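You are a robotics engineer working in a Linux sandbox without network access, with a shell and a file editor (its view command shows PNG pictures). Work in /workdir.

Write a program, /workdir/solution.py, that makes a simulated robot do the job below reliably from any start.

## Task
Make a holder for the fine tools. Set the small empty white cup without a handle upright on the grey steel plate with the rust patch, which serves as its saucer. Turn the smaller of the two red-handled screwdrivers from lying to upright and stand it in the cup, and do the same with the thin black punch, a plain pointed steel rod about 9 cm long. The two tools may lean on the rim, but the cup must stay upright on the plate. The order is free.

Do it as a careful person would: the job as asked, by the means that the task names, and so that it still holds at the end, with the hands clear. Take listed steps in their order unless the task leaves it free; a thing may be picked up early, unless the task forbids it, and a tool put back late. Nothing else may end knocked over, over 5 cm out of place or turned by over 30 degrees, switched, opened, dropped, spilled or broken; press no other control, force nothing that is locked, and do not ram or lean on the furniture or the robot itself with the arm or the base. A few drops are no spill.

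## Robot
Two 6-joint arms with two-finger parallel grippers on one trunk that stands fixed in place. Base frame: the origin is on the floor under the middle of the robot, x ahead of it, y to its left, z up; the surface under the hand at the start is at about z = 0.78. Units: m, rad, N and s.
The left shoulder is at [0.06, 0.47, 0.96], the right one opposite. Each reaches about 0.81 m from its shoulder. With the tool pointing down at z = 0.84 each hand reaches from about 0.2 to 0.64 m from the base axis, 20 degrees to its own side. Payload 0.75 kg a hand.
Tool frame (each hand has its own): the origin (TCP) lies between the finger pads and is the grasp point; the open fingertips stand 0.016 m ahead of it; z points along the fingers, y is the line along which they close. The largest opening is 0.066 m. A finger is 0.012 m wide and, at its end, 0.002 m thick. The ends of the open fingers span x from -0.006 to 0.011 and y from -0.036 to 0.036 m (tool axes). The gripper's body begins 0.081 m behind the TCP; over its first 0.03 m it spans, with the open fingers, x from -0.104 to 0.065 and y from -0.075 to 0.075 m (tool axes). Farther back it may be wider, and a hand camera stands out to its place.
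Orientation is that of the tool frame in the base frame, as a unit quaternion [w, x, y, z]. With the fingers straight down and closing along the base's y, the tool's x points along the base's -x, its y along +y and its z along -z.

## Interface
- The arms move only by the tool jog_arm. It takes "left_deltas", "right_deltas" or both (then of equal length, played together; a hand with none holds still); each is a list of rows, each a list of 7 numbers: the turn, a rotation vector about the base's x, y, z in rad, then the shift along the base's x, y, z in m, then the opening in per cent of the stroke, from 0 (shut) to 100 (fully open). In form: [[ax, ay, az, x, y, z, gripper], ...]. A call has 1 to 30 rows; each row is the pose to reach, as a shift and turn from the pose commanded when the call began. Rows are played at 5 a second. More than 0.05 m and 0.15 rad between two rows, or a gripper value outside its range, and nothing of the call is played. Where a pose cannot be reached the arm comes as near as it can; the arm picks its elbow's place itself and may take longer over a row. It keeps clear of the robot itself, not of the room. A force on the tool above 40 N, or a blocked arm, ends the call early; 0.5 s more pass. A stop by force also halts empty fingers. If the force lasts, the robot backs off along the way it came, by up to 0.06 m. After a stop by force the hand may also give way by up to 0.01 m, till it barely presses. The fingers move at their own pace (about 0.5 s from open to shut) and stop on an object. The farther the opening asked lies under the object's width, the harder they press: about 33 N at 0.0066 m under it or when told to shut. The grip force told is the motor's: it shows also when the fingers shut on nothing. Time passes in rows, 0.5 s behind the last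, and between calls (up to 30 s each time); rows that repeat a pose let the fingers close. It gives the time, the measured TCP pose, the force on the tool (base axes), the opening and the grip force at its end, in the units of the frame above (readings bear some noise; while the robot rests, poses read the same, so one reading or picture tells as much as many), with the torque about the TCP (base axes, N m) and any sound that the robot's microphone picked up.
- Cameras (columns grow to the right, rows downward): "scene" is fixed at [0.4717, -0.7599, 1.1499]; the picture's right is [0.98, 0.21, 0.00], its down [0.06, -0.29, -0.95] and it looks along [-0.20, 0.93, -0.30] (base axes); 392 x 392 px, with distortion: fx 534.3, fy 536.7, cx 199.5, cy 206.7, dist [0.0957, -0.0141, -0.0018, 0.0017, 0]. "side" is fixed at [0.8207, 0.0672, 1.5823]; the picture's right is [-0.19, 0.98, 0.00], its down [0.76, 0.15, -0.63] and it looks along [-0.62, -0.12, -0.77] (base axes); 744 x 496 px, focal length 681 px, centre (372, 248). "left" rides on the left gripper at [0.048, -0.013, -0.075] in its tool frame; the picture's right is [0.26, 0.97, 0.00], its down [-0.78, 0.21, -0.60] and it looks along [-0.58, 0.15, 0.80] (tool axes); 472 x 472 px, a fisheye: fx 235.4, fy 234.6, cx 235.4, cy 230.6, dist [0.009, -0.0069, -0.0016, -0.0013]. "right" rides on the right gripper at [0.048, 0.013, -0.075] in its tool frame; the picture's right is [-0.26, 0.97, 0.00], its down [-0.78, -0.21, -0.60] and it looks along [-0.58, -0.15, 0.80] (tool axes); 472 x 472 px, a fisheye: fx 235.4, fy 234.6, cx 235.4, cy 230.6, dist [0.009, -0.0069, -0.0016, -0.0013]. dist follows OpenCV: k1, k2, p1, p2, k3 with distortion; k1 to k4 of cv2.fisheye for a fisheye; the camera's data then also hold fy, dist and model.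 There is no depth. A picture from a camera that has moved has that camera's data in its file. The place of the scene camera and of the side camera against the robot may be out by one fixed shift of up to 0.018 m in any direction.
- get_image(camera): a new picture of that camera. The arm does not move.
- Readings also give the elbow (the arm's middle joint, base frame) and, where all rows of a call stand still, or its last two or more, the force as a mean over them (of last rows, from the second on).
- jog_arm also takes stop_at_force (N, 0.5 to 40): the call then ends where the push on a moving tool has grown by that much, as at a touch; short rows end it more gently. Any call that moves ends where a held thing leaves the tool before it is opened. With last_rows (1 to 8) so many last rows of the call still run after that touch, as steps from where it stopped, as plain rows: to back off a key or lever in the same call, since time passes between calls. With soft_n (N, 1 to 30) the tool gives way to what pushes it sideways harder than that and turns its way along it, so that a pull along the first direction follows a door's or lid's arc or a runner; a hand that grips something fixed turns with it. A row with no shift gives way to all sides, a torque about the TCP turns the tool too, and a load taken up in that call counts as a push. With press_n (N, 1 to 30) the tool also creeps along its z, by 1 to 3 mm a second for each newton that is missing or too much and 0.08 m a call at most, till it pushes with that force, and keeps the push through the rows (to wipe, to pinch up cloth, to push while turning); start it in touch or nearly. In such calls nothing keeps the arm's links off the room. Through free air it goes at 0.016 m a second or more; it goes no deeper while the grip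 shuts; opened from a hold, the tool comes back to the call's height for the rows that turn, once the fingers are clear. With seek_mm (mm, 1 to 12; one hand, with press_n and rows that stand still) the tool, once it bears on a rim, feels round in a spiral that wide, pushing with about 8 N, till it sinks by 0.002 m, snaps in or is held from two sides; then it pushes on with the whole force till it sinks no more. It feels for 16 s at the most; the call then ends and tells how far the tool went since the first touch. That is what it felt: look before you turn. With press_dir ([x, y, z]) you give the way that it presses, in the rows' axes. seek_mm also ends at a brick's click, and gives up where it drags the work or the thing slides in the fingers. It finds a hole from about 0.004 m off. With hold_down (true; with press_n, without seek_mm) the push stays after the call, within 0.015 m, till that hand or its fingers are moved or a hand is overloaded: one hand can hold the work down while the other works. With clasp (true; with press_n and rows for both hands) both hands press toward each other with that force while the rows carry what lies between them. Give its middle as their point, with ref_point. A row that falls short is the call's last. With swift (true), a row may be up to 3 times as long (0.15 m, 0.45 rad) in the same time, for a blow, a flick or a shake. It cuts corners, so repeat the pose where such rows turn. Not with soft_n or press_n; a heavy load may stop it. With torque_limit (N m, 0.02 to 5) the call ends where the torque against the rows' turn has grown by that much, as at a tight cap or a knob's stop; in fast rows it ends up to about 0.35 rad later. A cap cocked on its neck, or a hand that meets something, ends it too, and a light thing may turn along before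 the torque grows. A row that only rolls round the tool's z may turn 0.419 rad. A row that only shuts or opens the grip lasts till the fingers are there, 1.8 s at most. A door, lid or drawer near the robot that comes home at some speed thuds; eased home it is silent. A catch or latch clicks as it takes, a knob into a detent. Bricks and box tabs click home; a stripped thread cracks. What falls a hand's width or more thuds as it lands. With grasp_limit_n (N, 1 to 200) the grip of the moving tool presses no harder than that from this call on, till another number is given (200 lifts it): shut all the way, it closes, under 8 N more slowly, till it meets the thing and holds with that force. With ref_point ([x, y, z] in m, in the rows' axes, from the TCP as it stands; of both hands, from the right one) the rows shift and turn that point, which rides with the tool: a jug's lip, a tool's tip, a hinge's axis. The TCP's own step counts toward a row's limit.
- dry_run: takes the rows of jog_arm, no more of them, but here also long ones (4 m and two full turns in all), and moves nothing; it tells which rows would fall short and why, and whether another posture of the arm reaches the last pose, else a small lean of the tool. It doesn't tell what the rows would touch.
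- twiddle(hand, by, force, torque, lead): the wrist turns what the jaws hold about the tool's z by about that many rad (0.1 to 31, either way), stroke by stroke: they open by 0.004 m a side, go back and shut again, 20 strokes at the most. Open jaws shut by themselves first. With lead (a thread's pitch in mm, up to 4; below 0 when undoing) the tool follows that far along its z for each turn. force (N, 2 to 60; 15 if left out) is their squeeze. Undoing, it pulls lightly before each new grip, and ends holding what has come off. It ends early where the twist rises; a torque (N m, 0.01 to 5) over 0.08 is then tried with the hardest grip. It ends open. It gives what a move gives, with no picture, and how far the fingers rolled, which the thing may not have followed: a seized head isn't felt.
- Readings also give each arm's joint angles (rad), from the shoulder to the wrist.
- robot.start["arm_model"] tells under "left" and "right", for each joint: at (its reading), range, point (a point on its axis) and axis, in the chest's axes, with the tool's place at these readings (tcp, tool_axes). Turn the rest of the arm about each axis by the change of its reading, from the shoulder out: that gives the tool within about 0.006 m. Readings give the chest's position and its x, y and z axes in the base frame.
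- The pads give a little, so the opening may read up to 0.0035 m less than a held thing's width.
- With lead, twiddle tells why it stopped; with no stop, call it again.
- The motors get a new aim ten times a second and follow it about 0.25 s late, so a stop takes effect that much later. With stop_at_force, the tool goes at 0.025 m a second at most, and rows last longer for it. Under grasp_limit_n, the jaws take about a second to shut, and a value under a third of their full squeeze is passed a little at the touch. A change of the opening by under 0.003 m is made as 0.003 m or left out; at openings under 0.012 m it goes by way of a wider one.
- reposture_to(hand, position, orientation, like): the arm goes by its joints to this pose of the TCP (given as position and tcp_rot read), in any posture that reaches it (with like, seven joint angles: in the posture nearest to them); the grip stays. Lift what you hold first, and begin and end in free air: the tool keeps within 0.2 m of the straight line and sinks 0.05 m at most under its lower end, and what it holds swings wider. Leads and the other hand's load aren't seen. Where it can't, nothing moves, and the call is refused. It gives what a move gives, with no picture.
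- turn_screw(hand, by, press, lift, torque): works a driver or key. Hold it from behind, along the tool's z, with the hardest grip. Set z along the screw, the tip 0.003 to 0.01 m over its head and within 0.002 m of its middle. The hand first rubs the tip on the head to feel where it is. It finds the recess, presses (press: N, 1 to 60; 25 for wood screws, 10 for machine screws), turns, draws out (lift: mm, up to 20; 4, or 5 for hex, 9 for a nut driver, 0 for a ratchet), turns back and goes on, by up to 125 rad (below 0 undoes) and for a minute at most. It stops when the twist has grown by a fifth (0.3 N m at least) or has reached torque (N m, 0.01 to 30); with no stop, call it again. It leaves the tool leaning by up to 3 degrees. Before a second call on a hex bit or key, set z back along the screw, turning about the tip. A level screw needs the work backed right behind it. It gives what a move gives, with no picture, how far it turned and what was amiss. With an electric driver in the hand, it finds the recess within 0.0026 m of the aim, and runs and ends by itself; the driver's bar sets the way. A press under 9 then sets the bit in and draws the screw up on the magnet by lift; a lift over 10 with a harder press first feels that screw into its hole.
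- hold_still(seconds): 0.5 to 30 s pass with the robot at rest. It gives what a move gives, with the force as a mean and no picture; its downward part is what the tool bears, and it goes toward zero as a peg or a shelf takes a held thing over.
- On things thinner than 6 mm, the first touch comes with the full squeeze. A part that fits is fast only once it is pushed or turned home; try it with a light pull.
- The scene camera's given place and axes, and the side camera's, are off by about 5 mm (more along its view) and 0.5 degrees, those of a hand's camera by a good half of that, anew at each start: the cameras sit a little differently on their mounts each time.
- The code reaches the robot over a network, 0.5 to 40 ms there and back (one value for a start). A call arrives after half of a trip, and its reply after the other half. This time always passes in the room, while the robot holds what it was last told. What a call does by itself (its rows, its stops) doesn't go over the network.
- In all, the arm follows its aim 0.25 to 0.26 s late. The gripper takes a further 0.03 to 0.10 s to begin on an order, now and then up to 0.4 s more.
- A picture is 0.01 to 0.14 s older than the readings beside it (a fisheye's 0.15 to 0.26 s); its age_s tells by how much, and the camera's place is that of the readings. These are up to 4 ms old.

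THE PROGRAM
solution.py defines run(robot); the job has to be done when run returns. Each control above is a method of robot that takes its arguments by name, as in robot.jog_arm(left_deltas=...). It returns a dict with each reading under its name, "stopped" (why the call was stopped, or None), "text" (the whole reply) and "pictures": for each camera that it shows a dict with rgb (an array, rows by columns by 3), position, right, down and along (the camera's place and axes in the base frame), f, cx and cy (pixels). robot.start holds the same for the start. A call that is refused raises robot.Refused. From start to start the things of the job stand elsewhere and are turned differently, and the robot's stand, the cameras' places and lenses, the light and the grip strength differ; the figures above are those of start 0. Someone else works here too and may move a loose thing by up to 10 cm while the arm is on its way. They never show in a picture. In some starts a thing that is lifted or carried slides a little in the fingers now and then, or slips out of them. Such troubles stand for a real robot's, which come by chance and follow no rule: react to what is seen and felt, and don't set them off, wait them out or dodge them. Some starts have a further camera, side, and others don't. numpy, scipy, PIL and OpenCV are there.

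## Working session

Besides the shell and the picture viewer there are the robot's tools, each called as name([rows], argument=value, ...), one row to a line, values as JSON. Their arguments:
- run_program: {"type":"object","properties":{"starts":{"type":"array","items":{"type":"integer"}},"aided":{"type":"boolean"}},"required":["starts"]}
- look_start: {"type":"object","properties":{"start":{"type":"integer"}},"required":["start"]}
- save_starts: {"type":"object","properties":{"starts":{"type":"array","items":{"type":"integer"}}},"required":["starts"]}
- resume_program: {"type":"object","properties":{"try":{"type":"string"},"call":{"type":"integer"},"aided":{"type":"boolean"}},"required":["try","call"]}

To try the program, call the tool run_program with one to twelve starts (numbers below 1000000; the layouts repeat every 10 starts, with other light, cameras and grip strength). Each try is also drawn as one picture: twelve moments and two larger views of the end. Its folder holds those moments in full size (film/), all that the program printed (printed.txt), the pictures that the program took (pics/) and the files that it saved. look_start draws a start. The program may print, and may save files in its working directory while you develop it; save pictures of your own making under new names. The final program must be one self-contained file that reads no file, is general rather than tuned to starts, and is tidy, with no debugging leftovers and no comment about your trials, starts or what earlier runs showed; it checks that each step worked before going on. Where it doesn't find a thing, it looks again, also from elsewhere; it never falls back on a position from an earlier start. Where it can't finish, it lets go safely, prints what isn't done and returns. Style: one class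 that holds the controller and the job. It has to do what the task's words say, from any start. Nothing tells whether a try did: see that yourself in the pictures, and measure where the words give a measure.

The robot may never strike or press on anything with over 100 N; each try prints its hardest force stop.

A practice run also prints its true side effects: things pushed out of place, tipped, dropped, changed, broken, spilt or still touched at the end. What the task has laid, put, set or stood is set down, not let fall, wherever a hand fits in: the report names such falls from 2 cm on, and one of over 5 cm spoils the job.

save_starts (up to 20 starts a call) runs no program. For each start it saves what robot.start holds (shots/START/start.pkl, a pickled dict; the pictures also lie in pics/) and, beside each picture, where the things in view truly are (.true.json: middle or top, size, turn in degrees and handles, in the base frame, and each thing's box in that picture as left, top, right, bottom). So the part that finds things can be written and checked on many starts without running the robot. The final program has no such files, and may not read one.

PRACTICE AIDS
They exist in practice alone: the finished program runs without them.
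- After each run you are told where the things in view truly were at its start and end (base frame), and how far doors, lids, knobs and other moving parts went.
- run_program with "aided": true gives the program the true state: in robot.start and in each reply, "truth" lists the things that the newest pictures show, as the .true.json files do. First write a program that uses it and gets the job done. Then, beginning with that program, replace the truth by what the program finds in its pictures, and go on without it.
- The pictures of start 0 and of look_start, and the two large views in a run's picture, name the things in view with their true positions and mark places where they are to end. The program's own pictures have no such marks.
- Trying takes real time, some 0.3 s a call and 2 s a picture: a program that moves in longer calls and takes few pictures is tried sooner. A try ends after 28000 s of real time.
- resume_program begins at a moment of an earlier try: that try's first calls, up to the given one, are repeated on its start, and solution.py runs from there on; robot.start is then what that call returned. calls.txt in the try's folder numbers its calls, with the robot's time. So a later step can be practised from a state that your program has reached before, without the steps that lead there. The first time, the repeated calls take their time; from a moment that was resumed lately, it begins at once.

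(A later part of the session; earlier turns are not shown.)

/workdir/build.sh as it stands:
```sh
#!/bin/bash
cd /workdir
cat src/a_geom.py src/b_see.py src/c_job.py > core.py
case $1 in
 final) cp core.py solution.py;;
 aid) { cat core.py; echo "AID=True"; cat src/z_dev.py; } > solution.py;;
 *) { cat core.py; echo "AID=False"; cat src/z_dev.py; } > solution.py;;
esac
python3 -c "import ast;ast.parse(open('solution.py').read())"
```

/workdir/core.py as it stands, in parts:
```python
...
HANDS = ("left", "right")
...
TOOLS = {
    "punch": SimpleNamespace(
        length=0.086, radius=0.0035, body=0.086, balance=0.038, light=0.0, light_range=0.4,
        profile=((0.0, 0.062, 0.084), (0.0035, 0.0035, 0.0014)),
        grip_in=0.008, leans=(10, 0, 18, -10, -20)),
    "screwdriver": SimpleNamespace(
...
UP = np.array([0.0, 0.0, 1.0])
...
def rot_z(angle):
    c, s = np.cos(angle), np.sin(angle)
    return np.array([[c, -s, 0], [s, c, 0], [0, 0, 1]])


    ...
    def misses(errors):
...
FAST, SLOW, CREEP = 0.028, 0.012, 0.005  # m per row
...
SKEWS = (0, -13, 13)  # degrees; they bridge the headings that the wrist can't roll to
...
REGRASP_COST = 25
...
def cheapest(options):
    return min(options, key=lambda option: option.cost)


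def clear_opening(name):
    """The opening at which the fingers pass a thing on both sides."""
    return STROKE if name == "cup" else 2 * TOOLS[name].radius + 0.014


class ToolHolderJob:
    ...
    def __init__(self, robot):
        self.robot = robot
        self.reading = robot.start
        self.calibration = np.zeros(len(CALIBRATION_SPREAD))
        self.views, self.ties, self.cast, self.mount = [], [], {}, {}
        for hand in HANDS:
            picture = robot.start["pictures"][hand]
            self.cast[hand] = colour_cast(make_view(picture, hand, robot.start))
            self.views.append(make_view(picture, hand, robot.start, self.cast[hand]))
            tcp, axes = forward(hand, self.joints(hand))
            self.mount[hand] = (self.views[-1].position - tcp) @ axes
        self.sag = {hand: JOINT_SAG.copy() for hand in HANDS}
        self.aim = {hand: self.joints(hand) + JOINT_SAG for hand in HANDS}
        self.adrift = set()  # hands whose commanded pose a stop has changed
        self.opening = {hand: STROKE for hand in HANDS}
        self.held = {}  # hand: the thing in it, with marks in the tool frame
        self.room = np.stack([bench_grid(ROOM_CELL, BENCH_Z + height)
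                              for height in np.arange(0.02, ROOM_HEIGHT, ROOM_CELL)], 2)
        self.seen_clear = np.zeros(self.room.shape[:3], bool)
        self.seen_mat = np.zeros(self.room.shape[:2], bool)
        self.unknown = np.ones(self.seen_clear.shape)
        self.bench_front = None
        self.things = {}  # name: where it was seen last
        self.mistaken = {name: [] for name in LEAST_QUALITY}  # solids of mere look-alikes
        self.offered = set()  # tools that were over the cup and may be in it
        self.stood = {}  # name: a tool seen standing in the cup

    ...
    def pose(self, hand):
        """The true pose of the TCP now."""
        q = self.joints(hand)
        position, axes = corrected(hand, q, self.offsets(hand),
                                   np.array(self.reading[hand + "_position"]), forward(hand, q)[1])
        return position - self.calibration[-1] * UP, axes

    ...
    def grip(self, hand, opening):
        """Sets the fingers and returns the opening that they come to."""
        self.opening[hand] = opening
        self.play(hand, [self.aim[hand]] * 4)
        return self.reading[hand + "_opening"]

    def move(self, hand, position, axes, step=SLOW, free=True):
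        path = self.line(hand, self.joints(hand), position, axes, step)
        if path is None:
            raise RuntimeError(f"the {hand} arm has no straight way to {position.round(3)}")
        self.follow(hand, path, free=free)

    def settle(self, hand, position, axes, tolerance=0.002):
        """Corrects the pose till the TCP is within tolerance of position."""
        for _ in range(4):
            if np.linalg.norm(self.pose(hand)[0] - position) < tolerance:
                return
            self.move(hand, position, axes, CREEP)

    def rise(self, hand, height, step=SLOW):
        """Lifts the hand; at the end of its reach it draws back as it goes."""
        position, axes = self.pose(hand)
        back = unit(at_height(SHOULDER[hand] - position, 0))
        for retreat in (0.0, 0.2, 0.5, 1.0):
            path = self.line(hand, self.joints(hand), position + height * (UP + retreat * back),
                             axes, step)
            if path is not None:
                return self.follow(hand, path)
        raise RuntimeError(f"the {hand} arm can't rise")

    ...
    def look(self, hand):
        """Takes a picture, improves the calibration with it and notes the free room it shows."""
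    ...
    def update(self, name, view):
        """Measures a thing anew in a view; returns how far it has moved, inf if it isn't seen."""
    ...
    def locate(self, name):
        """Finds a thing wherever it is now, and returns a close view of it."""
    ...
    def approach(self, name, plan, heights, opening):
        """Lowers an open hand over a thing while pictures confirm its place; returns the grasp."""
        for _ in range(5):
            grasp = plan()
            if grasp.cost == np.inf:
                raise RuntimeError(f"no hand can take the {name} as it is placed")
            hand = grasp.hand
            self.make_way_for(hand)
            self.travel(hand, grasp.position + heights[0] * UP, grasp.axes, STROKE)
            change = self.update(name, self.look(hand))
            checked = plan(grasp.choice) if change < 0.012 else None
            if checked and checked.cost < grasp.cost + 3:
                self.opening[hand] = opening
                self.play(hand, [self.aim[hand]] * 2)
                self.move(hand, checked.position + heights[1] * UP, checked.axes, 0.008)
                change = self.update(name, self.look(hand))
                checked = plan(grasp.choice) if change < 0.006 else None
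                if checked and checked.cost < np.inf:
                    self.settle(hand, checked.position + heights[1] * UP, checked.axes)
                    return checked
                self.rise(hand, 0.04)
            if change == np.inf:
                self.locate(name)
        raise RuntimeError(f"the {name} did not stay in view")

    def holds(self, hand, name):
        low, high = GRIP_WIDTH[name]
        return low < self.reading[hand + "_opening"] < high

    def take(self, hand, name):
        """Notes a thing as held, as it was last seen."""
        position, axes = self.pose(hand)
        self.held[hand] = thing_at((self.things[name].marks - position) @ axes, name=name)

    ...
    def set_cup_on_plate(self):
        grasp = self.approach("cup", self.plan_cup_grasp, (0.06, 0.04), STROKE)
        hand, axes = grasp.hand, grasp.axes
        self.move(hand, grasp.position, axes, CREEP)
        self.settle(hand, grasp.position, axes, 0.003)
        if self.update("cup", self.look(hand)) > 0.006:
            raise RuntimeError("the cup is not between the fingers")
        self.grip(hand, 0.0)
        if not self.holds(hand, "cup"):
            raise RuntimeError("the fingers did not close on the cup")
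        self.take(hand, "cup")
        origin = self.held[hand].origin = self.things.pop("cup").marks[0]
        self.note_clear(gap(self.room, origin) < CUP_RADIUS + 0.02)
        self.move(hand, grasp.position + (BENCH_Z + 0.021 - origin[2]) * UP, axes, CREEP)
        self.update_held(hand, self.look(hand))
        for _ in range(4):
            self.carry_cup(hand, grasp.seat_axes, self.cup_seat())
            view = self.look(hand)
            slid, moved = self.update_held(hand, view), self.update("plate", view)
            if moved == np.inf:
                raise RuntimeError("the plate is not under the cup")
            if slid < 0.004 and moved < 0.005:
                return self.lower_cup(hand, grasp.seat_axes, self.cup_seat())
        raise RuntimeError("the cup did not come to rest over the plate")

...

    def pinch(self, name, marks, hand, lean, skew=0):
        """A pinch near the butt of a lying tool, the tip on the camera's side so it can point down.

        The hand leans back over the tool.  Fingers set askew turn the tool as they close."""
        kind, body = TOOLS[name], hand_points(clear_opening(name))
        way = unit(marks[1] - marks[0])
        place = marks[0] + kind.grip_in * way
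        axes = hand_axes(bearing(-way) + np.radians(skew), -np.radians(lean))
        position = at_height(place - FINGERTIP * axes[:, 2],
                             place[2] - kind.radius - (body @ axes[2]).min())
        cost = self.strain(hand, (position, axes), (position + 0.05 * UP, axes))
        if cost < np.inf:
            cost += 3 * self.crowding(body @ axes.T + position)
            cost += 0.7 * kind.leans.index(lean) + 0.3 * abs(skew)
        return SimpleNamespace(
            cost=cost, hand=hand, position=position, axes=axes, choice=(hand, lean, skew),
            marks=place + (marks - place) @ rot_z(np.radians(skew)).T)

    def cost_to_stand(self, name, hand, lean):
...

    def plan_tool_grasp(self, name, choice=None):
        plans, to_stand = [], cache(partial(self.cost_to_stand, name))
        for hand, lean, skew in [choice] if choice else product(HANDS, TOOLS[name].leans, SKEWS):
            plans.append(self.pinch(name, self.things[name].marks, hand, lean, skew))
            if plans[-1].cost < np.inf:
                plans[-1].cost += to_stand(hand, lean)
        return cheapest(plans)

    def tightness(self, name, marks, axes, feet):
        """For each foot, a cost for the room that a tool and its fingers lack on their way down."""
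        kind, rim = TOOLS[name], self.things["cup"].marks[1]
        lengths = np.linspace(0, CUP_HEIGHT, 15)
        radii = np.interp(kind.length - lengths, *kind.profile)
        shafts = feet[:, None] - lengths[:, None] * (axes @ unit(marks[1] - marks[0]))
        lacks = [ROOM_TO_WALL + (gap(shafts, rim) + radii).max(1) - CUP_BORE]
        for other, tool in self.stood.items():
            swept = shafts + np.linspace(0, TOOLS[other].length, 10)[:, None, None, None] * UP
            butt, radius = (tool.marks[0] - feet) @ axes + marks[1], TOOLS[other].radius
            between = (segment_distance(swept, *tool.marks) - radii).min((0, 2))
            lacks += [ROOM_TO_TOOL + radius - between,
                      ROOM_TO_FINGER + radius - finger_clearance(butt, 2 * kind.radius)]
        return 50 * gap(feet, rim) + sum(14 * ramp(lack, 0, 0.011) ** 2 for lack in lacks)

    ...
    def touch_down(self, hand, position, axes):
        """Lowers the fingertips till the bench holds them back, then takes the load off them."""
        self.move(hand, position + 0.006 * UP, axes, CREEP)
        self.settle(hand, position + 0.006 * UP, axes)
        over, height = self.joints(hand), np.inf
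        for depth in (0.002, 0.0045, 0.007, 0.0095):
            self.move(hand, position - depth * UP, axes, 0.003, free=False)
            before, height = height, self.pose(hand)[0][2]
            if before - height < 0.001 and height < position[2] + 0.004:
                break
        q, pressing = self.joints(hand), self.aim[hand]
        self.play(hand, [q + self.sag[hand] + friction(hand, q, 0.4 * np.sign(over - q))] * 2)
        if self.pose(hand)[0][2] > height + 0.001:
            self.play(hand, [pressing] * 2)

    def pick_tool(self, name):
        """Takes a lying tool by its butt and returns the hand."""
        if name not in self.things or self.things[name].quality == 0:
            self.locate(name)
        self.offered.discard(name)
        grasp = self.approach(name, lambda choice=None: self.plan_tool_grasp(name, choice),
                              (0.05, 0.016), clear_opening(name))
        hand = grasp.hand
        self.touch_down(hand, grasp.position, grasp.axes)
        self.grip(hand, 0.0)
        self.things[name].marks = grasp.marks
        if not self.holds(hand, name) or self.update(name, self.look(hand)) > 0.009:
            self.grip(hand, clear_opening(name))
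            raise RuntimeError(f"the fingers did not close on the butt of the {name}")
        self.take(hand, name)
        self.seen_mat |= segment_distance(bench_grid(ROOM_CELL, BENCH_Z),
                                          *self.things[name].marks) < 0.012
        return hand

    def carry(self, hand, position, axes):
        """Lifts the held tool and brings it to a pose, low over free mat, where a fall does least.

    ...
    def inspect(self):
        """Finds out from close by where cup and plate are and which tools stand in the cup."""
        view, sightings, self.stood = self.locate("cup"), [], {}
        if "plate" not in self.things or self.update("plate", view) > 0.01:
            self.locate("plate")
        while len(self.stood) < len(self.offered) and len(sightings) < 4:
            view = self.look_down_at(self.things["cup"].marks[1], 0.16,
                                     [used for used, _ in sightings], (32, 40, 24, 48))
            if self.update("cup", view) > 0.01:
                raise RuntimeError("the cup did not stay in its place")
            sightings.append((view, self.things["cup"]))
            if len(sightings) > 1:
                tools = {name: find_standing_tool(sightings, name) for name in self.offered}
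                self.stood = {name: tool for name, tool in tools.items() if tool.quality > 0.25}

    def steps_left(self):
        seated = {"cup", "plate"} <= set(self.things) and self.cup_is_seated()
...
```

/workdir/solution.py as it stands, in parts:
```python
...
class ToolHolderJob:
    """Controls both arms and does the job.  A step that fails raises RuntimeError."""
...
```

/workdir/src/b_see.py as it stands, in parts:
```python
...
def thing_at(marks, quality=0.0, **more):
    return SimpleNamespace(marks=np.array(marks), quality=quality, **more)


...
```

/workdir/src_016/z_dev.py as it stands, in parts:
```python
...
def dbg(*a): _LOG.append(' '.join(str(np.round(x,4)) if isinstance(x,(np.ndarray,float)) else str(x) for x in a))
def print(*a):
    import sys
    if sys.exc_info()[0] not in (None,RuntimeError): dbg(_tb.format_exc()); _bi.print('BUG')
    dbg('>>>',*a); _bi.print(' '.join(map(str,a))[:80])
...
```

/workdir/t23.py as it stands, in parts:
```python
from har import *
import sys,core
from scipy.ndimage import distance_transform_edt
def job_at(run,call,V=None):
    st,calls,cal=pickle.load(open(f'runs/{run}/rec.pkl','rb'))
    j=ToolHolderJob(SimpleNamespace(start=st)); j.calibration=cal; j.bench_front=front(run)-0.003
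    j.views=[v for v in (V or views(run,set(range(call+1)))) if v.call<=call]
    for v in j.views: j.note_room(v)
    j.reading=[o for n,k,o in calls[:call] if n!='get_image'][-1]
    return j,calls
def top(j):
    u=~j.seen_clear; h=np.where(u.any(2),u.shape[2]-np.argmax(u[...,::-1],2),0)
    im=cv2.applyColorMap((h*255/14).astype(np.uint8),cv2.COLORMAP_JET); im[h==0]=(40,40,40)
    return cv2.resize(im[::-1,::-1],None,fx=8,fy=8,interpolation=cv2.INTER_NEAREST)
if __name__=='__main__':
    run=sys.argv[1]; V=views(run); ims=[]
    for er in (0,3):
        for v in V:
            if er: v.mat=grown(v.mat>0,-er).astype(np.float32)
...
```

```bash
cd /workdir && python3 - <<'EOF'
import glob,re,numpy as np
first=[]
for f in glob.glob('/workdir/runs/01[0-6]*/dbg.txt'):
    prev=None
    for l in open(f):
        if ' grip ' in l: break
        m=re.match(r'\d+ (move|travel) \w+ (\[.*?\]) err \[(.*?)\]',l)
        if m and m[1]=='move': first.append((float(m[3].split()[2]),float(m[2][1:-1].split()[2])))
print(len(first),sorted(first)[-8:])
p='/workdir/src/c_job.py'; s=open(p).read()
def rep(a,b):
    global s
    assert s.count(a)==1,(a,s.count(a)); s=s.replace(a,b)
rep('''    def rise(self, hand, height, step=SLOW):
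''','''    def descend(self, hand, position, axes, step):
        """Lowers a hand through what should be free air; it presses no further if it is held up."""
        self.move(hand, position, axes, step)
        if self.pose(hand)[0][2] > position[2] + 0.006:
            raise RuntimeError(f"something is in the way of the {hand} hand")

    def rise(self, hand, height, step=SLOW):
''')
rep("self.move(hand, checked.position + heights[1] * UP, checked.axes, 0.008)","self.descend(hand, checked.position + heights[1] * UP, checked.axes, 0.008)")
rep("        self.move(hand, grasp.position, axes, CREEP)\n        self.settle(hand, grasp.position, axes, 0.003)","        self.descend(hand, grasp.position, axes, CREEP)\n        self.settle(hand, grasp.position, axes, 0.003)")
rep("        self.move(hand, position + 0.006 * UP, axes, CREEP)\n","        self.descend(hand, position + 0.006 * UP, axes, CREEP)\n")
rep('''        self.offered = set()  #''','''        self.misses = dict.fromkeys(TOOLS, 0)  # failed tries in a row to pick a tool up
        self.offered = set()  #''')
rep('''    def pinch(self, name, marks, hand, lean, skew=0):
        """A pinch near the butt of a lying tool, the tip on the camera's side so it can point down.

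        The hand leans back over the tool.  Fingers set askew turn the tool as they close."""
''','''    def pinch(self, name, marks, hand, lean, skew=0, by_butt=True):
        """A pinch of a lying tool, with the tip on the camera's side so that it can point down.

        The hand leans back over the tool.  Fingers set askew turn the tool as they close."""
''')
rep("        place = marks[0] + kind.grip_in * way\n","        place = marks[0] + (kind.grip_in if by_butt else kind.balance) * way\n")
rep('''            cost=cost, hand=hand, position=position, axes=axes, choice=(hand, lean, skew),
            marks=place + (marks - place) @ rot_z(np.radians(skew)).T)
''','''            cost=cost, hand=hand, position=position, axes=axes, choice=(hand, lean, skew, by_butt),
            by_butt=by_butt, marks=place + (marks - place) @ rot_z(np.radians(skew)).T)
''')
rep(s[s.index("    def plan_tool_grasp("):s.index("    def tightness(")],'''    def plan_tool_grasp(self, name, choice=None):
        """The best pinch.  A tool whose butt is hemmed in is taken by its middle, to be moved."""
        plans, to_stand = [], cache(partial(self.cost_to_stand, name))
        choices = [choice] if choice else product(HANDS, TOOLS[name].leans, SKEWS, (True, False))
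        for hand, lean, skew, by_butt in choices:
            plan = self.pinch(name, self.things[name].marks, hand, lean, skew, by_butt)
            if plan.cost < np.inf and by_butt:
                plan.cost += to_stand(hand, lean) + 2 * REGRASP_COST * (self.misses[name] % 2)
            else:
                plan.cost += REGRASP_COST + 5
            plans.append(plan)
        return cheapest(plans)

''')
rep(s[s.index("    def pick_tool("):s.index("        self.take(hand, name)\n        self.seen_mat")],'''    def pick_tool(self, name):
        """Takes a lying tool and returns the hand."""
        if name not in self.things or self.things[name].quality == 0:
            self.locate(name)
        self.offered.discard(name)
        try:
            grasp = self.approach(name, partial(self.plan_tool_grasp, name), (0.05, 0.016),
                                  clear_opening(name))
            hand = grasp.hand
            self.touch_down(hand, grasp.position, grasp.axes)
            self.grip(hand, 0.0)
            self.things[name].marks = grasp.marks
            if not self.holds(hand, name) or (
                    grasp.by_butt and self.update(name, self.look(hand)) > 0.009):
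                self.grip(hand, clear_opening(name))
                raise RuntimeError(f"the fingers did not close on the {name} as planned")
        except RuntimeError:
            self.misses[name] += 1
            raise
        self.misses[name] = 0
''')
rep('''        view, sightings, self.stood = self.locate("cup"), [], {}
''','''        least = {name: 0.12 if name in self.stood else 0.25 for name in self.offered}
        view, sightings, self.stood = self.locate("cup"), [], {}
''')
rep('''                self.stood = {name: tool for name, tool in tools.items() if tool.quality > 0.25}
''','''                self.stood = {name: tool for name, tool in tools.items()
                              if tool.quality > least[name]}
''')
open(p,'w').write(s)
EOF
./build.sh dev; python3 lint.py | grep -v "kw once" | head; awk 'length>100' core.py | head; sed -n '58,63p' runs/016_start328/calls.txt | cut -c1-120; cat src/z_force.py
```

```text
130 [(1.7, 0.873), (1.8, 0.833), (2.0, 0.872), (2.0, 0.872), (2.1, 0.872), (2.3, 0.872), (2.3, 0.872), (3.5, 0.872)]
58 102.2 s jog_arm
59 103.3 s jog_arm
60 104.8 s jog_arm
61 106.3 s jog_arm
62 107.7 s jog_arm
63 108.4 s reposture_to
# forced detours, keyed on the layout
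_ptg=ToolHolderJob.plan_tool_grasp; _ps=ToolHolderJob.plan_stand; _ld=ToolHolderJob.lay_down; _LAID=set()
def _mode(s):
    c=[t for t in s.robot.start['truth'] if t['name']=='steel plate'][0]['centre']
    return {(0.465,-0.08):(10,13),(0.457,-0.097):(-10,0),(0.505,-0.169):'relay',(0.355,-0.186):'relay',(0.435,-0.133):(-20,0)}.get(tuple(c[:2]))
def plan_tool_grasp(s,name,choice=None):
    m=_mode(s)
    if choice is None and name not in _LAID and isinstance(m,tuple) and (name=='punch' or m[0]>0):
        o=cheapest(_ptg(s,name,(h,)+m) for h in HANDS)
        if o.cost<40: return o
    return _ptg(s,name,choice)
def plan_stand(s,hand,*a,**k):
    if _mode(s)=='relay' and hand=='left': return SimpleNamespace(cost=np.inf)
    return _ps(s,hand,*a,**k)
def lay_down(s,hand):
    _LAID.add(s.held[hand].name); _ld(s,hand)
ToolHolderJob.plan_tool_grasp=plan_tool_grasp; ToolHolderJob.plan_stand=plan_stand; ToolHolderJob.lay_down=lay_down
TRIES=4
```

```bash
cd /workdir && cat > src/z_force2.py <<'EOF'
_init=ToolHolderJob.__init__
def _i(s,r):
    _init(s,r)
    c=[t for t in r.start['truth'] if t['name']=='steel plate'][0]['centre']
    if tuple(c[:2])!=(0.397,-0.176): s.misses=dict.fromkeys(TOOLS,1)
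ToolHolderJob.__init__=_i
EOF
./build.sh dev && cat src/z_force2.py >> solution.py && cp -r src src_017
```

```text
(no output)
```

run_program(starts=[328,41,44,46], aided=true)

```text
start 328: the program ran to its end; ended at 232 s after 107 calls; force stops 0; side effects: none; picture: runs/017_start328/film.png
truly, at the start (base frame, m): soap cup middle [0.34, -0.296, 0.815], turned 161.0 degrees; steel plate middle [0.397, -0.176, 0.784], turned 82.0 degrees; small screwdriver middle [0.389, 0.206, 0.786], turned -128.0 degrees; centre punch middle [0.317, -0.003, 0.783], turned -17.0 degrees; large screwdriver middle [0.394, 0.142, 0.792], turned -112.0 degrees; t-handle key middle [0.445, 0.084, 0.784], turned -35.0 degrees; tailstock handwheel middle [0.376, 0.262, 0.883], turned to -0.0 degrees (shut 0.0, open 360.0); wooden mallet middle [0.49, 0.046, 0.811], turned -90.0 degrees; black lever middle [0.455, 0.152, 0.787], turned -162.0 degrees; emery stick middle [0.541, -0.405, 0.785], turned 85.0 degrees; drill lever middle [0.685, -0.445, 1.043], turned to -0.0 degrees (shut 0.0, open 72.0); drill switch middle [0.689, -0.4, 0.972], turned to 0.0 degrees (shut 0.0, open 24.0); sheet offcut middle [0.546, 0.005, 0.781], turned -90.0 degrees; feed handwheel middle [0.312, 0.28, 0.815], turned to 0.0 degrees (shut 0.0, open 360.0); motor shaft middle [0.515, 0.164, 0.8], turned to -0.0 degrees (shut 0.0, open 360.0); spacer tube middle [0.576, 0.002, 0.787], turned -117.0 degrees
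truly, at the end (base frame, m): soap cup middle [0.397, -0.173, 0.823], turned 171.0 degrees; steel plate middle [0.397, -0.176, 0.784], turned 82.0 degrees; small screwdriver middle [0.398, -0.175, 0.831], turned 33.0 degrees; centre punch middle [0.393, -0.163, 0.834], turned 99.0 degrees; half-turned bar middle [0.376, 0.426, 0.885], turned 86.0 degrees; live centre middle [0.376, 0.356, 0.885], turned to 0.0 degrees (shut 0.0, open 360.0); first chuck jaw middle [0.384, 0.48, 0.898], slid to 0.0 (shut 0.0, open 0.004); second chuck jaw middle [0.361, 0.48, 0.885], slid to 0.0 (shut 0.0, open 0.004); tailstock quill middle [0.376, 0.332, 0.885], slid to 0.0 (shut -0.008, open 0.014); cross slide middle [0.322, 0.393, 0.849], slid to -0.0 (shut -0.022, open 0.009); lathe chuck middle [0.376, 0.495, 0.885], turned to 0.0 degrees (shut 0.0, open 360.0); chuck ring middle [0.376, 0.505, 0.885], turned to 2.0 degrees (shut 0.0, open 170.0); cross slide handwheel middle [0.234, 0.403, 0.827], turned to -0.0 degrees (shut 0.0, open 360.0); tailstock handwheel middle [0.376, 0.262, 0.883], turned to -0.0 degrees (shut 0.0, open 360.0); lathe carriage middle [0.316, 0.403, 0.825], slid to 0.0 (shut -0.066, open 0.018); swarf tangle middle [0.33, 0.348, 0.829], turned -90.0 degrees
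truly, parts that move: tailstock handwheel turns from 0 (shut) to 360 (open) degrees: -0 at the start, -0 to -0 on the way, -0 at the end; drill lever turns from 0 (shut) to 72 (open) degrees: -0 at the start, -0 to -0 on the way, -0 at the end; drill switch turns from 0 (shut) to 24 (open) degrees: 0 at the start, 0 to 0 on the way, 0 at the end; feed handwheel turns from 0 (shut) to 360 (open) degrees: 0 at the start, 0 to 0 on the way, 0 at the end; motor shaft turns from 0 (shut) to 360 (open) degrees: -0 at the start, -0 to -0 on the way, -0 at the end; tailstock quill slides from -8 (shut) to 14 (open) mm: 0 at the start, 0 to 0 on the way, 0 at the end; live centre turns from 0 (shut) to 360 (open) degrees: 0 at the start, 0 to 0 on the way, 0 at the end; cross slide slides from -22 (shut) to 9 (open) mm: -0 at the start, -0 to -0 on the way, -0 at the end
Done: the cup is on the plate and both tools stand in it.

start 41: the program ran to its end; ended at 358 s after 164 calls; force stops 0; side effects: none; picture: runs/017_start41/film.png
truly, at the start (base frame, m): soap cup middle [0.42, -0.247, 0.815], turned 174.0 degrees; steel plate middle [0.435, -0.133, 0.784], turned 169.0 degrees; small screwdriver middle [0.389, 0.256, 0.786], turned -128.0 degrees; centre punch middle [0.283, -0.109, 0.783], turned 140.0 degrees; large screwdriver middle [0.394, 0.193, 0.792], turned -112.0 degrees; tailstock handwheel middle [0.376, 0.312, 0.883], turned to -0.0 degrees (shut 0.0, open 360.0); t-handle key middle [0.445, 0.135, 0.784], turned -35.0 degrees; wooden mallet middle [0.49, 0.096, 0.811], turned -90.0 degrees; black lever middle [0.455, 0.202, 0.787], turned -162.0 degrees; feed handwheel middle [0.312, 0.33, 0.815], turned to 0.0 degrees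 (shut 0.0, open 360.0); sheet offcut middle [0.546, 0.055, 0.781], turned -90.0 degrees; motor shaft middle [0.515, 0.214, 0.8], turned to -0.0 degrees (shut 0.0, open 360.0); tailstock quill middle [0.376, 0.382, 0.885], slid to 0.0 (shut -0.008, open 0.014); spacer tube middle [0.576, 0.052, 0.787], turned -117.0 degrees; spare motor middle [0.542, 0.251, 0.828], turned -118.0 degrees; live centre middle [0.376, 0.406, 0.885], turned to 0.0 degrees (shut 0.0, open 360.0)
truly, at the end (base frame, m): soap cup middle [0.437, -0.132, 0.823], turned -170.0 degrees; steel plate middle [0.435, -0.133, 0.784], turned 169.0 degrees; small screwdriver middle [0.441, -0.133, 0.831], turned 73.0 degrees; centre punch middle [0.436, -0.121, 0.833], turned 79.0 degrees; live centre middle [0.376, 0.406, 0.885], turned to 0.0 degrees (shut 0.0, open 360.0); tailstock quill middle [0.376, 0.382, 0.885], slid to 0.0 (shut -0.008, open 0.014); half-turned bar middle [0.376, 0.477, 0.885], turned 86.0 degrees; tailstock handwheel middle [0.376, 0.312, 0.883], turned to -0.0 degrees (shut 0.0, open 360.0); cross slide middle [0.322, 0.443, 0.849], slid to -0.0 (shut -0.022, open 0.009); first chuck jaw middle [0.384, 0.53, 0.898], slid to 0.0 (shut 0.0, open 0.004); swarf ball middle [0.356, 0.4, 0.837], turned -90.0 degrees; swarf tangle middle [0.33, 0.398, 0.829], turned -90.0 degrees; lathe chuck middle [0.376, 0.545, 0.885], turned to 0.0 degrees (shut 0.0, open 360.0); cross slide handwheel middle [0.234, 0.453, 0.827], turned to -0.0 degrees (shut 0.0, open 360.0); lathe carriage middle [0.316, 0.453, 0.825], slid to 0.0 (shut -0.066, open 0.018); chuck ring middle [0.376, 0.555, 0.885], turned to 2.0 degrees (shut 0.0, open 170.0)
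truly, parts that move: tailstock handwheel turns from 0 (shut) to 360 (open) degrees: -0 at the start, -0 to -0 on the way, -0 at the end; feed handwheel turns from 0 (shut) to 360 (open) degrees: 0 at the start, 0 to 0 on the way, 0 at the end; motor shaft turns from 0 (shut) to 360 (open) degrees: -0 at the start, -0 to -0 on the way, -0 at the end; tailstock quill slides from -8 (shut) to 14 (open) mm: 0 at the start, 0 to 0 on the way, 0 at the end; live centre turns from 0 (shut) to 360 (open) degrees: 0 at the start, 0 to 0 on the way, 0 at the end; cross slide slides from -22 (shut) to 9 (open) mm: -0 at the start, -0 to -0 on the way, -0 at the end; first chuck jaw slides from 0 (shut) to 4 (open) mm: 0 at the start, 0 to 0 on the way, 0 at the end; lathe carriage slides from -66 (shut) to 18 (open) mm: 0 at the start, 0 to 0 on the way, 0 at the end
stand_tool: the right hand can't stand the punch as it holds it
stand_tool: the left hand can't stand the screwdriver as it holds it
Done: the cup is on the plate and both tools stand in it.

start 44: the program ran to its end; ended at 359 s after 170 calls; force stops 0; side effects: none; picture: runs/017_start44/film.png
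truly, at the start (base frame, m): soap cup middle [0.468, -0.328, 0.815], turned -177.0 degrees; steel plate middle [0.505, -0.169, 0.784], turned -101.0 degrees; small screwdriver middle [0.439, 0.206, 0.786], turned -128.0 degrees; centre punch middle [0.346, -0.046, 0.783], turned -18.0 degrees; tailstock handwheel middle [0.426, 0.262, 0.883], turned to -0.0 degrees (shut 0.0, open 360.0); large screwdriver middle [0.444, 0.142, 0.792], turned -112.0 degrees; feed handwheel middle [0.362, 0.28, 0.815], turned to 0.0 degrees (shut 0.0, open 360.0); tailstock quill middle [0.426, 0.332, 0.885], slid to 0.0 (shut -0.008, open 0.014); t-handle key middle [0.495, 0.084, 0.784], turned -35.0 degrees; black lever middle [0.505, 0.152, 0.787], turned -162.0 degrees; wooden mallet middle [0.54, 0.046, 0.811], turned -90.0 degrees; live centre middle [0.426, 0.356, 0.885], turned to 0.0 degrees (shut 0.0, open 360.0); emery stick middle [0.591, -0.405, 0.785], turned 85.0 degrees; swarf tangle middle [0.38, 0.348, 0.829], turned -90.0 degrees; swarf ball middle [0.406, 0.35, 0.837], turned -90.0 degrees; brass bar middle [0.645, -0.204, 0.791], turned 86.0 degrees
truly, at the end (base frame, m): soap cup middle [0.506, -0.156, 0.823], turned -160.0 degrees; steel plate middle [0.505, -0.169, 0.784], turned -101.0 degrees; small screwdriver middle [0.509, -0.156, 0.834], turned 78.0 degrees; centre punch middle [0.508, -0.146, 0.833], turned 66.0 degrees; half-turned bar middle [0.426, 0.426, 0.885], turned 86.0 degrees; live centre middle [0.426, 0.356, 0.885], turned to 0.0 degrees (shut 0.0, open 360.0); second chuck jaw middle [0.411, 0.48, 0.885], slid to 0.0 (shut 0.0, open 0.004); cross slide middle [0.372, 0.393, 0.849], slid to -0.0 (shut -0.022, open 0.009); first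 chuck jaw middle [0.434, 0.48, 0.898], slid to 0.0 (shut 0.0, open 0.004); cross slide handwheel middle [0.284, 0.403, 0.827], turned to -0.0 degrees (shut 0.0, open 360.0); tailstock quill middle [0.426, 0.332, 0.885], slid to 0.0 (shut -0.008, open 0.014); lathe chuck middle [0.426, 0.495, 0.885], turned to 0.0 degrees (shut 0.0, open 360.0); chuck ring middle [0.426, 0.505, 0.885], turned to 2.0 degrees (shut 0.0, open 170.0); lathe carriage middle [0.366, 0.403, 0.825], slid to 0.0 (shut -0.066, open 0.018); swarf tangle middle [0.38, 0.348, 0.829], turned -90.0 degrees; swarf ball middle [0.406, 0.35, 0.837], turned -90.0 degrees
truly, parts that move: tailstock handwheel turns from 0 (shut) to 360 (open) degrees: -0 at the start, -0 to -0 on the way, -0 at the end; feed handwheel turns from 0 (shut) to 360 (open) degrees: 0 at the start, 0 to 0 on the way, 0 at the end; tailstock quill slides from -8 (shut) to 14 (open) mm: 0 at the start, 0 to 0 on the way, 0 at the end; live centre turns from 0 (shut) to 360 (open) degrees: 0 at the start, 0 to 0 on the way, 0 at the end; motor shaft turns from 0 (shut) to 360 (open) degrees: -0 at the start, -0 to -0 on the way, -0 at the end; cross slide slides from -22 (shut) to 9 (open) mm: -0 at the start, -0 to -0 on the way, -0 at the end; first chuck jaw slides from 0 (shut) to 4 (open) mm: 0 at the start, 0 to 0 on the way, 0 at the end; second chuck jaw slides from 0 (shut) to 4 (open) mm: 0 at the start, 0 to 0 on the way, 0 at the end
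stand_tool: the right hand can't stand the punch as it holds it
stand_tool: the left hand can't stand the screwdriver as it holds it
Done: the cup is on the plate and both tools stand in it.

start 46: the program ran to its end; ended at 544 s after 236 calls; force stops 0; side effects: none; picture: runs/017_start46/film.png
truly, at the start (base frame, m): soap cup middle [0.338, -0.336, 0.815], turned 101.0 degrees; steel plate middle [0.355, -0.186, 0.784], turned -130.0 degrees; small screwdriver middle [0.389, 0.206, 0.786], turned -128.0 degrees; centre punch middle [0.293, 0.114, 0.783], turned 115.0 degrees; tailstock handwheel middle [0.376, 0.262, 0.883], turned to -0.0 degrees (shut 0.0, open 360.0); large screwdriver middle [0.394, 0.143, 0.792], turned -112.0 degrees; drill lever middle [0.686, -0.445, 1.043], turned to -0.0 degrees (shut 0.0, open 72.0); drill switch middle [0.689, -0.4, 0.972], turned to 0.0 degrees (shut 0.0, open 24.0); emery stick middle [0.541, -0.405, 0.785], turned 85.0 degrees; t-handle key middle [0.445, 0.085, 0.784], turned -35.0 degrees; black lever middle [0.455, 0.152, 0.787], turned -162.0 degrees; feed handwheel middle [0.312, 0.28, 0.815], turned to 0.0 degrees (shut 0.0, open 360.0); wooden mallet middle [0.49, 0.046, 0.811], turned -90.0 degrees; tailstock quill middle [0.376, 0.332, 0.885], slid to 0.0 (shut -0.008, open 0.014); drill quill middle [0.72, -0.4, 0.948], slid to -0.0 (shut 0.0, open 0.036); live centre middle [0.376, 0.356, 0.885], turned to 0.0 degrees (shut 0.0, open 360.0)
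truly, at the end (base frame, m): soap cup middle [0.355, -0.184, 0.823], turned 120.0 degrees; steel plate middle [0.355, -0.186, 0.784], turned -130.0 degrees; small screwdriver middle [0.349, -0.185, 0.831], turned 110.0 degrees; centre punch middle [0.355, -0.172, 0.834], turned 113.0 degrees; half-turned bar middle [0.376, 0.427, 0.885], turned 86.0 degrees; live centre middle [0.376, 0.356, 0.885], turned to 0.0 degrees (shut 0.0, open 360.0); tailstock quill middle [0.376, 0.332, 0.885], slid to 0.0 (shut -0.008, open 0.014); cross slide middle [0.322, 0.393, 0.849], slid to -0.0 (shut -0.022, open 0.009); lathe chuck middle [0.376, 0.495, 0.885], turned to 0.0 degrees (shut 0.0, open 360.0); cross slide handwheel middle [0.234, 0.403, 0.827], turned to -0.0 degrees (shut 0.0, open 360.0); tailstock handwheel middle [0.376, 0.262, 0.883], turned to -0.0 degrees (shut 0.0, open 360.0); lathe carriage middle [0.316, 0.403, 0.825], slid to 0.0 (shut -0.066, open 0.018); swarf ball middle [0.356, 0.35, 0.837], turned -90.0 degrees; swarf tangle middle [0.33, 0.348, 0.829], turned -90.0 degrees; feed handwheel middle [0.312, 0.28, 0.815], turned to 0.0 degrees (shut 0.0, open 360.0); paper strip middle [0.29, 0.414, 0.788], its own corners [[0.283, 0.528, 0.788], [0.283, 0.301, 0.788], [0.296, 0.301, 0.788], [0.296, 0.528, 0.788]], 100% lying open
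truly, parts that move: tailstock handwheel turns from 0 (shut) to 360 (open) degrees: -0 at the start, -0 to -0 on the way, -0 at the end; drill lever turns from 0 (shut) to 72 (open) degrees: -0 at the start, -0 to -0 on the way, -0 at the end; drill switch turns from 0 (shut) to 24 (open) degrees: 0 at the start, 0 to 0 on the way, 0 at the end; feed handwheel turns from 0 (shut) to 360 (open) degrees: 0 at the start, 0 to 0 on the way, 0 at the end; tailstock quill slides from -8 (shut) to 14 (open) mm: 0 at the start, 0 to 0 on the way, 0 at the end; drill quill slides from 0 (shut) to 36 (open) mm: -0 at the start, -0 to -0 on the way, -0 at the end; live centre turns from 0 (shut) to 360 (open) degrees: 0 at the start, 0 to 0 on the way, 0 at the end; motor shaft turns from 0 (shut) to 360 (open) degrees: -0 at the start, -0 to -0 on the way, -0 at the end
stand_tool: the left hand can't stand the punch as it holds it
stand_tool: the right arm stopped in row 16 (right hand): the held thing left th
stand_tool: the right arm stopped in row 8 (right hand): the held thing left the
stand_tool: the left hand can't stand the screwdriver as it holds it
Done: the cup is on the plate and both tools stand in it.
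```

```bash
cd /workdir && cat > src/z_resume.py <<'EOF'
_run=run
class _P:
    def __init__(s,r):
        s.r=r; s.Refused=r.Refused
        s.start=dict(r.start,pictures={h:r.get_image(camera=h)['pictures'][h] for h in HANDS})
    def __getattr__(s,n): return getattr(s.r,n)
def run(robot): _run(_P(robot))
EOF
./build.sh dev && cat src/z_resume.py >> solution.py; sed -n '48,50p' runs/016_start328/calls.txt
```

```text
48 87.4 s get_image
49 90.4 s jog_arm
50 90.4 s get_image
```

resume_program(try="016_start328", call=49)

```text
start 328: the program ran to its end; ended at 362 s after 145 calls; force stops 0; side effects: none; picture: runs/018_start328/film.png
truly, at the start (base frame, m): soap cup middle [0.34, -0.296, 0.815], turned 161.0 degrees; steel plate middle [0.397, -0.176, 0.784], turned 82.0 degrees; small screwdriver middle [0.389, 0.206, 0.786], turned -128.0 degrees; centre punch middle [0.317, -0.003, 0.783], turned -17.0 degrees; large screwdriver middle [0.394, 0.142, 0.792], turned -112.0 degrees; t-handle key middle [0.445, 0.084, 0.784], turned -35.0 degrees; tailstock handwheel middle [0.376, 0.262, 0.883], turned to -0.0 degrees (shut 0.0, open 360.0); wooden mallet middle [0.49, 0.046, 0.811], turned -90.0 degrees; black lever middle [0.455, 0.152, 0.787], turned -162.0 degrees; emery stick middle [0.541, -0.405, 0.785], turned 85.0 degrees; drill lever middle [0.685, -0.445, 1.043], turned to -0.0 degrees (shut 0.0, open 72.0); drill switch middle [0.689, -0.4, 0.972], turned to 0.0 degrees (shut 0.0, open 24.0); sheet offcut middle [0.546, 0.005, 0.781], turned -90.0 degrees; feed handwheel middle [0.312, 0.28, 0.815], turned to 0.0 degrees (shut 0.0, open 360.0); motor shaft middle [0.515, 0.164, 0.8], turned to -0.0 degrees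 (shut 0.0, open 360.0); spacer tube middle [0.576, 0.002, 0.787], turned -117.0 degrees
truly, at the end (base frame, m): soap cup middle [0.398, -0.176, 0.823], turned 171.0 degrees; steel plate middle [0.397, -0.176, 0.784], turned 82.0 degrees; small screwdriver middle [0.399, -0.186, 0.834], turned -76.0 degrees; centre punch middle [0.399, -0.04, 0.783], turned -18.0 degrees; half-turned bar middle [0.376, 0.426, 0.885], turned 86.0 degrees; live centre middle [0.376, 0.356, 0.885], turned to 0.0 degrees (shut 0.0, open 360.0); first chuck jaw middle [0.384, 0.48, 0.898], slid to 0.0 (shut 0.0, open 0.004); second chuck jaw middle [0.361, 0.48, 0.885], slid to 0.0 (shut 0.0, open 0.004); tailstock quill middle [0.376, 0.332, 0.885], slid to 0.0 (shut -0.008, open 0.014); cross slide middle [0.322, 0.393, 0.849], slid to -0.0 (shut -0.022, open 0.009); lathe chuck middle [0.376, 0.495, 0.885], turned to 0.0 degrees (shut 0.0, open 360.0); chuck ring middle [0.376, 0.505, 0.885], turned to 2.0 degrees (shut 0.0, open 170.0); cross slide handwheel middle [0.234, 0.403, 0.827], turned to -0.0 degrees (shut 0.0, open 360.0); tailstock handwheel middle [0.376, 0.262, 0.883], turned to -0.0 degrees (shut 0.0, open 360.0); lathe carriage middle [0.316, 0.403, 0.825], slid to 0.0 (shut -0.066, open 0.018); swarf tangle middle [0.33, 0.348, 0.829], turned -90.0 degrees
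truly, parts that move: tailstock handwheel turns from 0 (shut) to 360 (open) degrees: -0 at the start, -0 to -0 on the way, -0 at the end; drill lever turns from 0 (shut) to 72 (open) degrees: -0 at the start, -0 to -0 on the way, -0 at the end; drill switch turns from 0 (shut) to 24 (open) degrees: 0 at the start, 0 to 0 on the way, 0 at the end; feed handwheel turns from 0 (shut) to 360 (open) degrees: 0 at the start, 0 to 0 on the way, 0 at the end; motor shaft turns from 0 (shut) to 360 (open) degrees: -0 at the start, -0 to -0 on the way, -0 at the end; tailstock quill slides from -8 (shut) to 14 (open) mm: 0 at the start, 0 to 0 on the way, 0 at the end; live centre turns from 0 (shut) to 360 (open) degrees: 0 at the start, 0 to 0 on the way, 0 at the end; cross slide slides from -22 (shut) to 9 (open) mm: -0 at the start, -0 to -0 on the way, -0 at the end
stand_tool: something is in the way of the right hand
stand_tool: something is in the way of the right hand
stand_tool: something is in the way of the right hand
stand_tool: something is in the way of the right hand
stand_tool: something is in the way of the right hand
stand_tool: something is in the way of the right hand
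stand_tool: something is in the way of the right hand
stand_tool: something is in the way of the right hand
stand_tool: something is in the way of the right hand
stand_tool: something is in the way of the right hand
Not done: the punch was not seen to stand in the cup.
```

```bash
cd /workdir && grep -n ">>>\|!!\| approach \|update punch\| move \| travel .* 0.84" runs/018_start328/dbg.txt | cut -c1-150 | head -24; python3 - <<'EOF'
from t23 import *
L=open('runs/018_start328/dbg.txt').read().split('\n')
j,calls=job_at('018_start328',33)
j.things={'cup':thing_at([[0.398,-0.176,0.788],[0.398,-0.176,0.858]])}
mk=np.array([[0.4415,-0.0586,0.7835],[0.36,-0.0311,0.7835]])
for h in HANDS:
  for bb in (True,False):
    print(h,bb,[round(float(min(j.pinch('punch',mk,h,l,s,bb).cost for s in SKEWS)),1) for l in TOOLS['punch'].leans])
EOF
```

```text
61:21 travel right [ 0.435 -0.056  0.847] err [-3.6 -2.2 -0.1] [-0.5 -0.6 -0. ] F [5.9, 6.0, 5.0] t 141.1
65:22 update punch 0.0009 truth None
66:24 move right [ 0.435 -0.057  0.813] err [ 0.4 -2.8  9.5] [ 0.1 -0.5 -0.6] F [8.4, 6.9, 10.0] t 144.4
67:>>> stand_tool: something is in the way of the right hand
77:28 travel right [ 0.404 -0.046  0.846] err [-1.2 -0.7  2.3] [ 0.  -0.8 -0.1] F [3.0, 3.9, 5.4] t 152.8
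81:29 update punch 0.0011 truth None
82:31 move right [ 0.403 -0.046  0.812] err [-0.7 -1.2  3.7] [ 0.4 -0.3 -0.4] F [-0.8, 0.4, 4.6] t 156.6
86:32 update punch 0.0003 truth None
87:33 move right [ 0.403 -0.046  0.812] err [ 0.5 -0.4  4.6] [ 0.1 -0.4 -0.2] F [-14.6, -18.7, 0.4] t 158.3
88:34 move right [ 0.403 -0.046  0.812] err [ 0.3 -0.1  4.7] [ 0.2 -0.3  0.2] F [-9.2, -10.5, 1.8] t 159.2
89:35 move right [ 0.403 -0.046  0.812] err [0.5 0.1 4.8] [ 0.3 -0.4 -0. ] F [-9.4, -12.3, 1.3] t 160.1
90:36 move right [ 0.403 -0.046  0.812] err [0.7 0.3 4.6] [ 0.3 -0.4 -0. ] F [-8.3, -10.6, 1.7] t 161.0
91:36 approach punch ('right', 0, 0, False) 31.4311
92:37 move right [ 0.403 -0.046  0.802] err [ 2.3  3.6 10.2] [ 0.9 -0.6 -0.1] F [-16.0, -20.3, 1.7] t 162.4
93:>>> stand_tool: something is in the way of the right hand
103:41 travel right [ 0.434 -0.056  0.847] err [-2.3  0.8  1.8] [ 0.3 -0.5  0.2] F [6.3, 5.0, 6.4] t 170.6
107:42 update punch 0.0004 truth None
108:44 move right [ 0.434 -0.056  0.813] err [ 1.4 -1.7  9.9] [ 0.6 -0.5 -0. ] F [5.0, 5.9, 8.6] t 174.5
109:>>> stand_tool: something is in the way of the right hand
119:48 travel right [ 0.403 -0.046  0.846] err [-2.1 -1.3  2.4] [-0.  -0.3 -0.1] F [-15.7, -21.3, -0.4] t 183.0
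123:49 update punch 0.0001 truth None
124:51 move right [ 0.403 -0.046  0.812] err [-0.   0.4  6. ] [ 0.5 -0.6 -0. ] F [4.2, 6.5, 5.5] t 187.0
128:52 update punch 0.0002 truth None
129:53 move right [ 0.403 -0.046  0.812] err [-0.3 -0.4  5.7] [ 0.4 -0.3  0.2] F [-12.1, -14.7, 0.1] t 189.0
left True [inf, inf, inf, inf, 15.9]
left False [inf, inf, inf, inf, 4.7]
right True [9.0, 8.2, 30.1, 9.4, 9.7]
right False [3.5, 2.2, 6.5, 3.1, 3.3]
```

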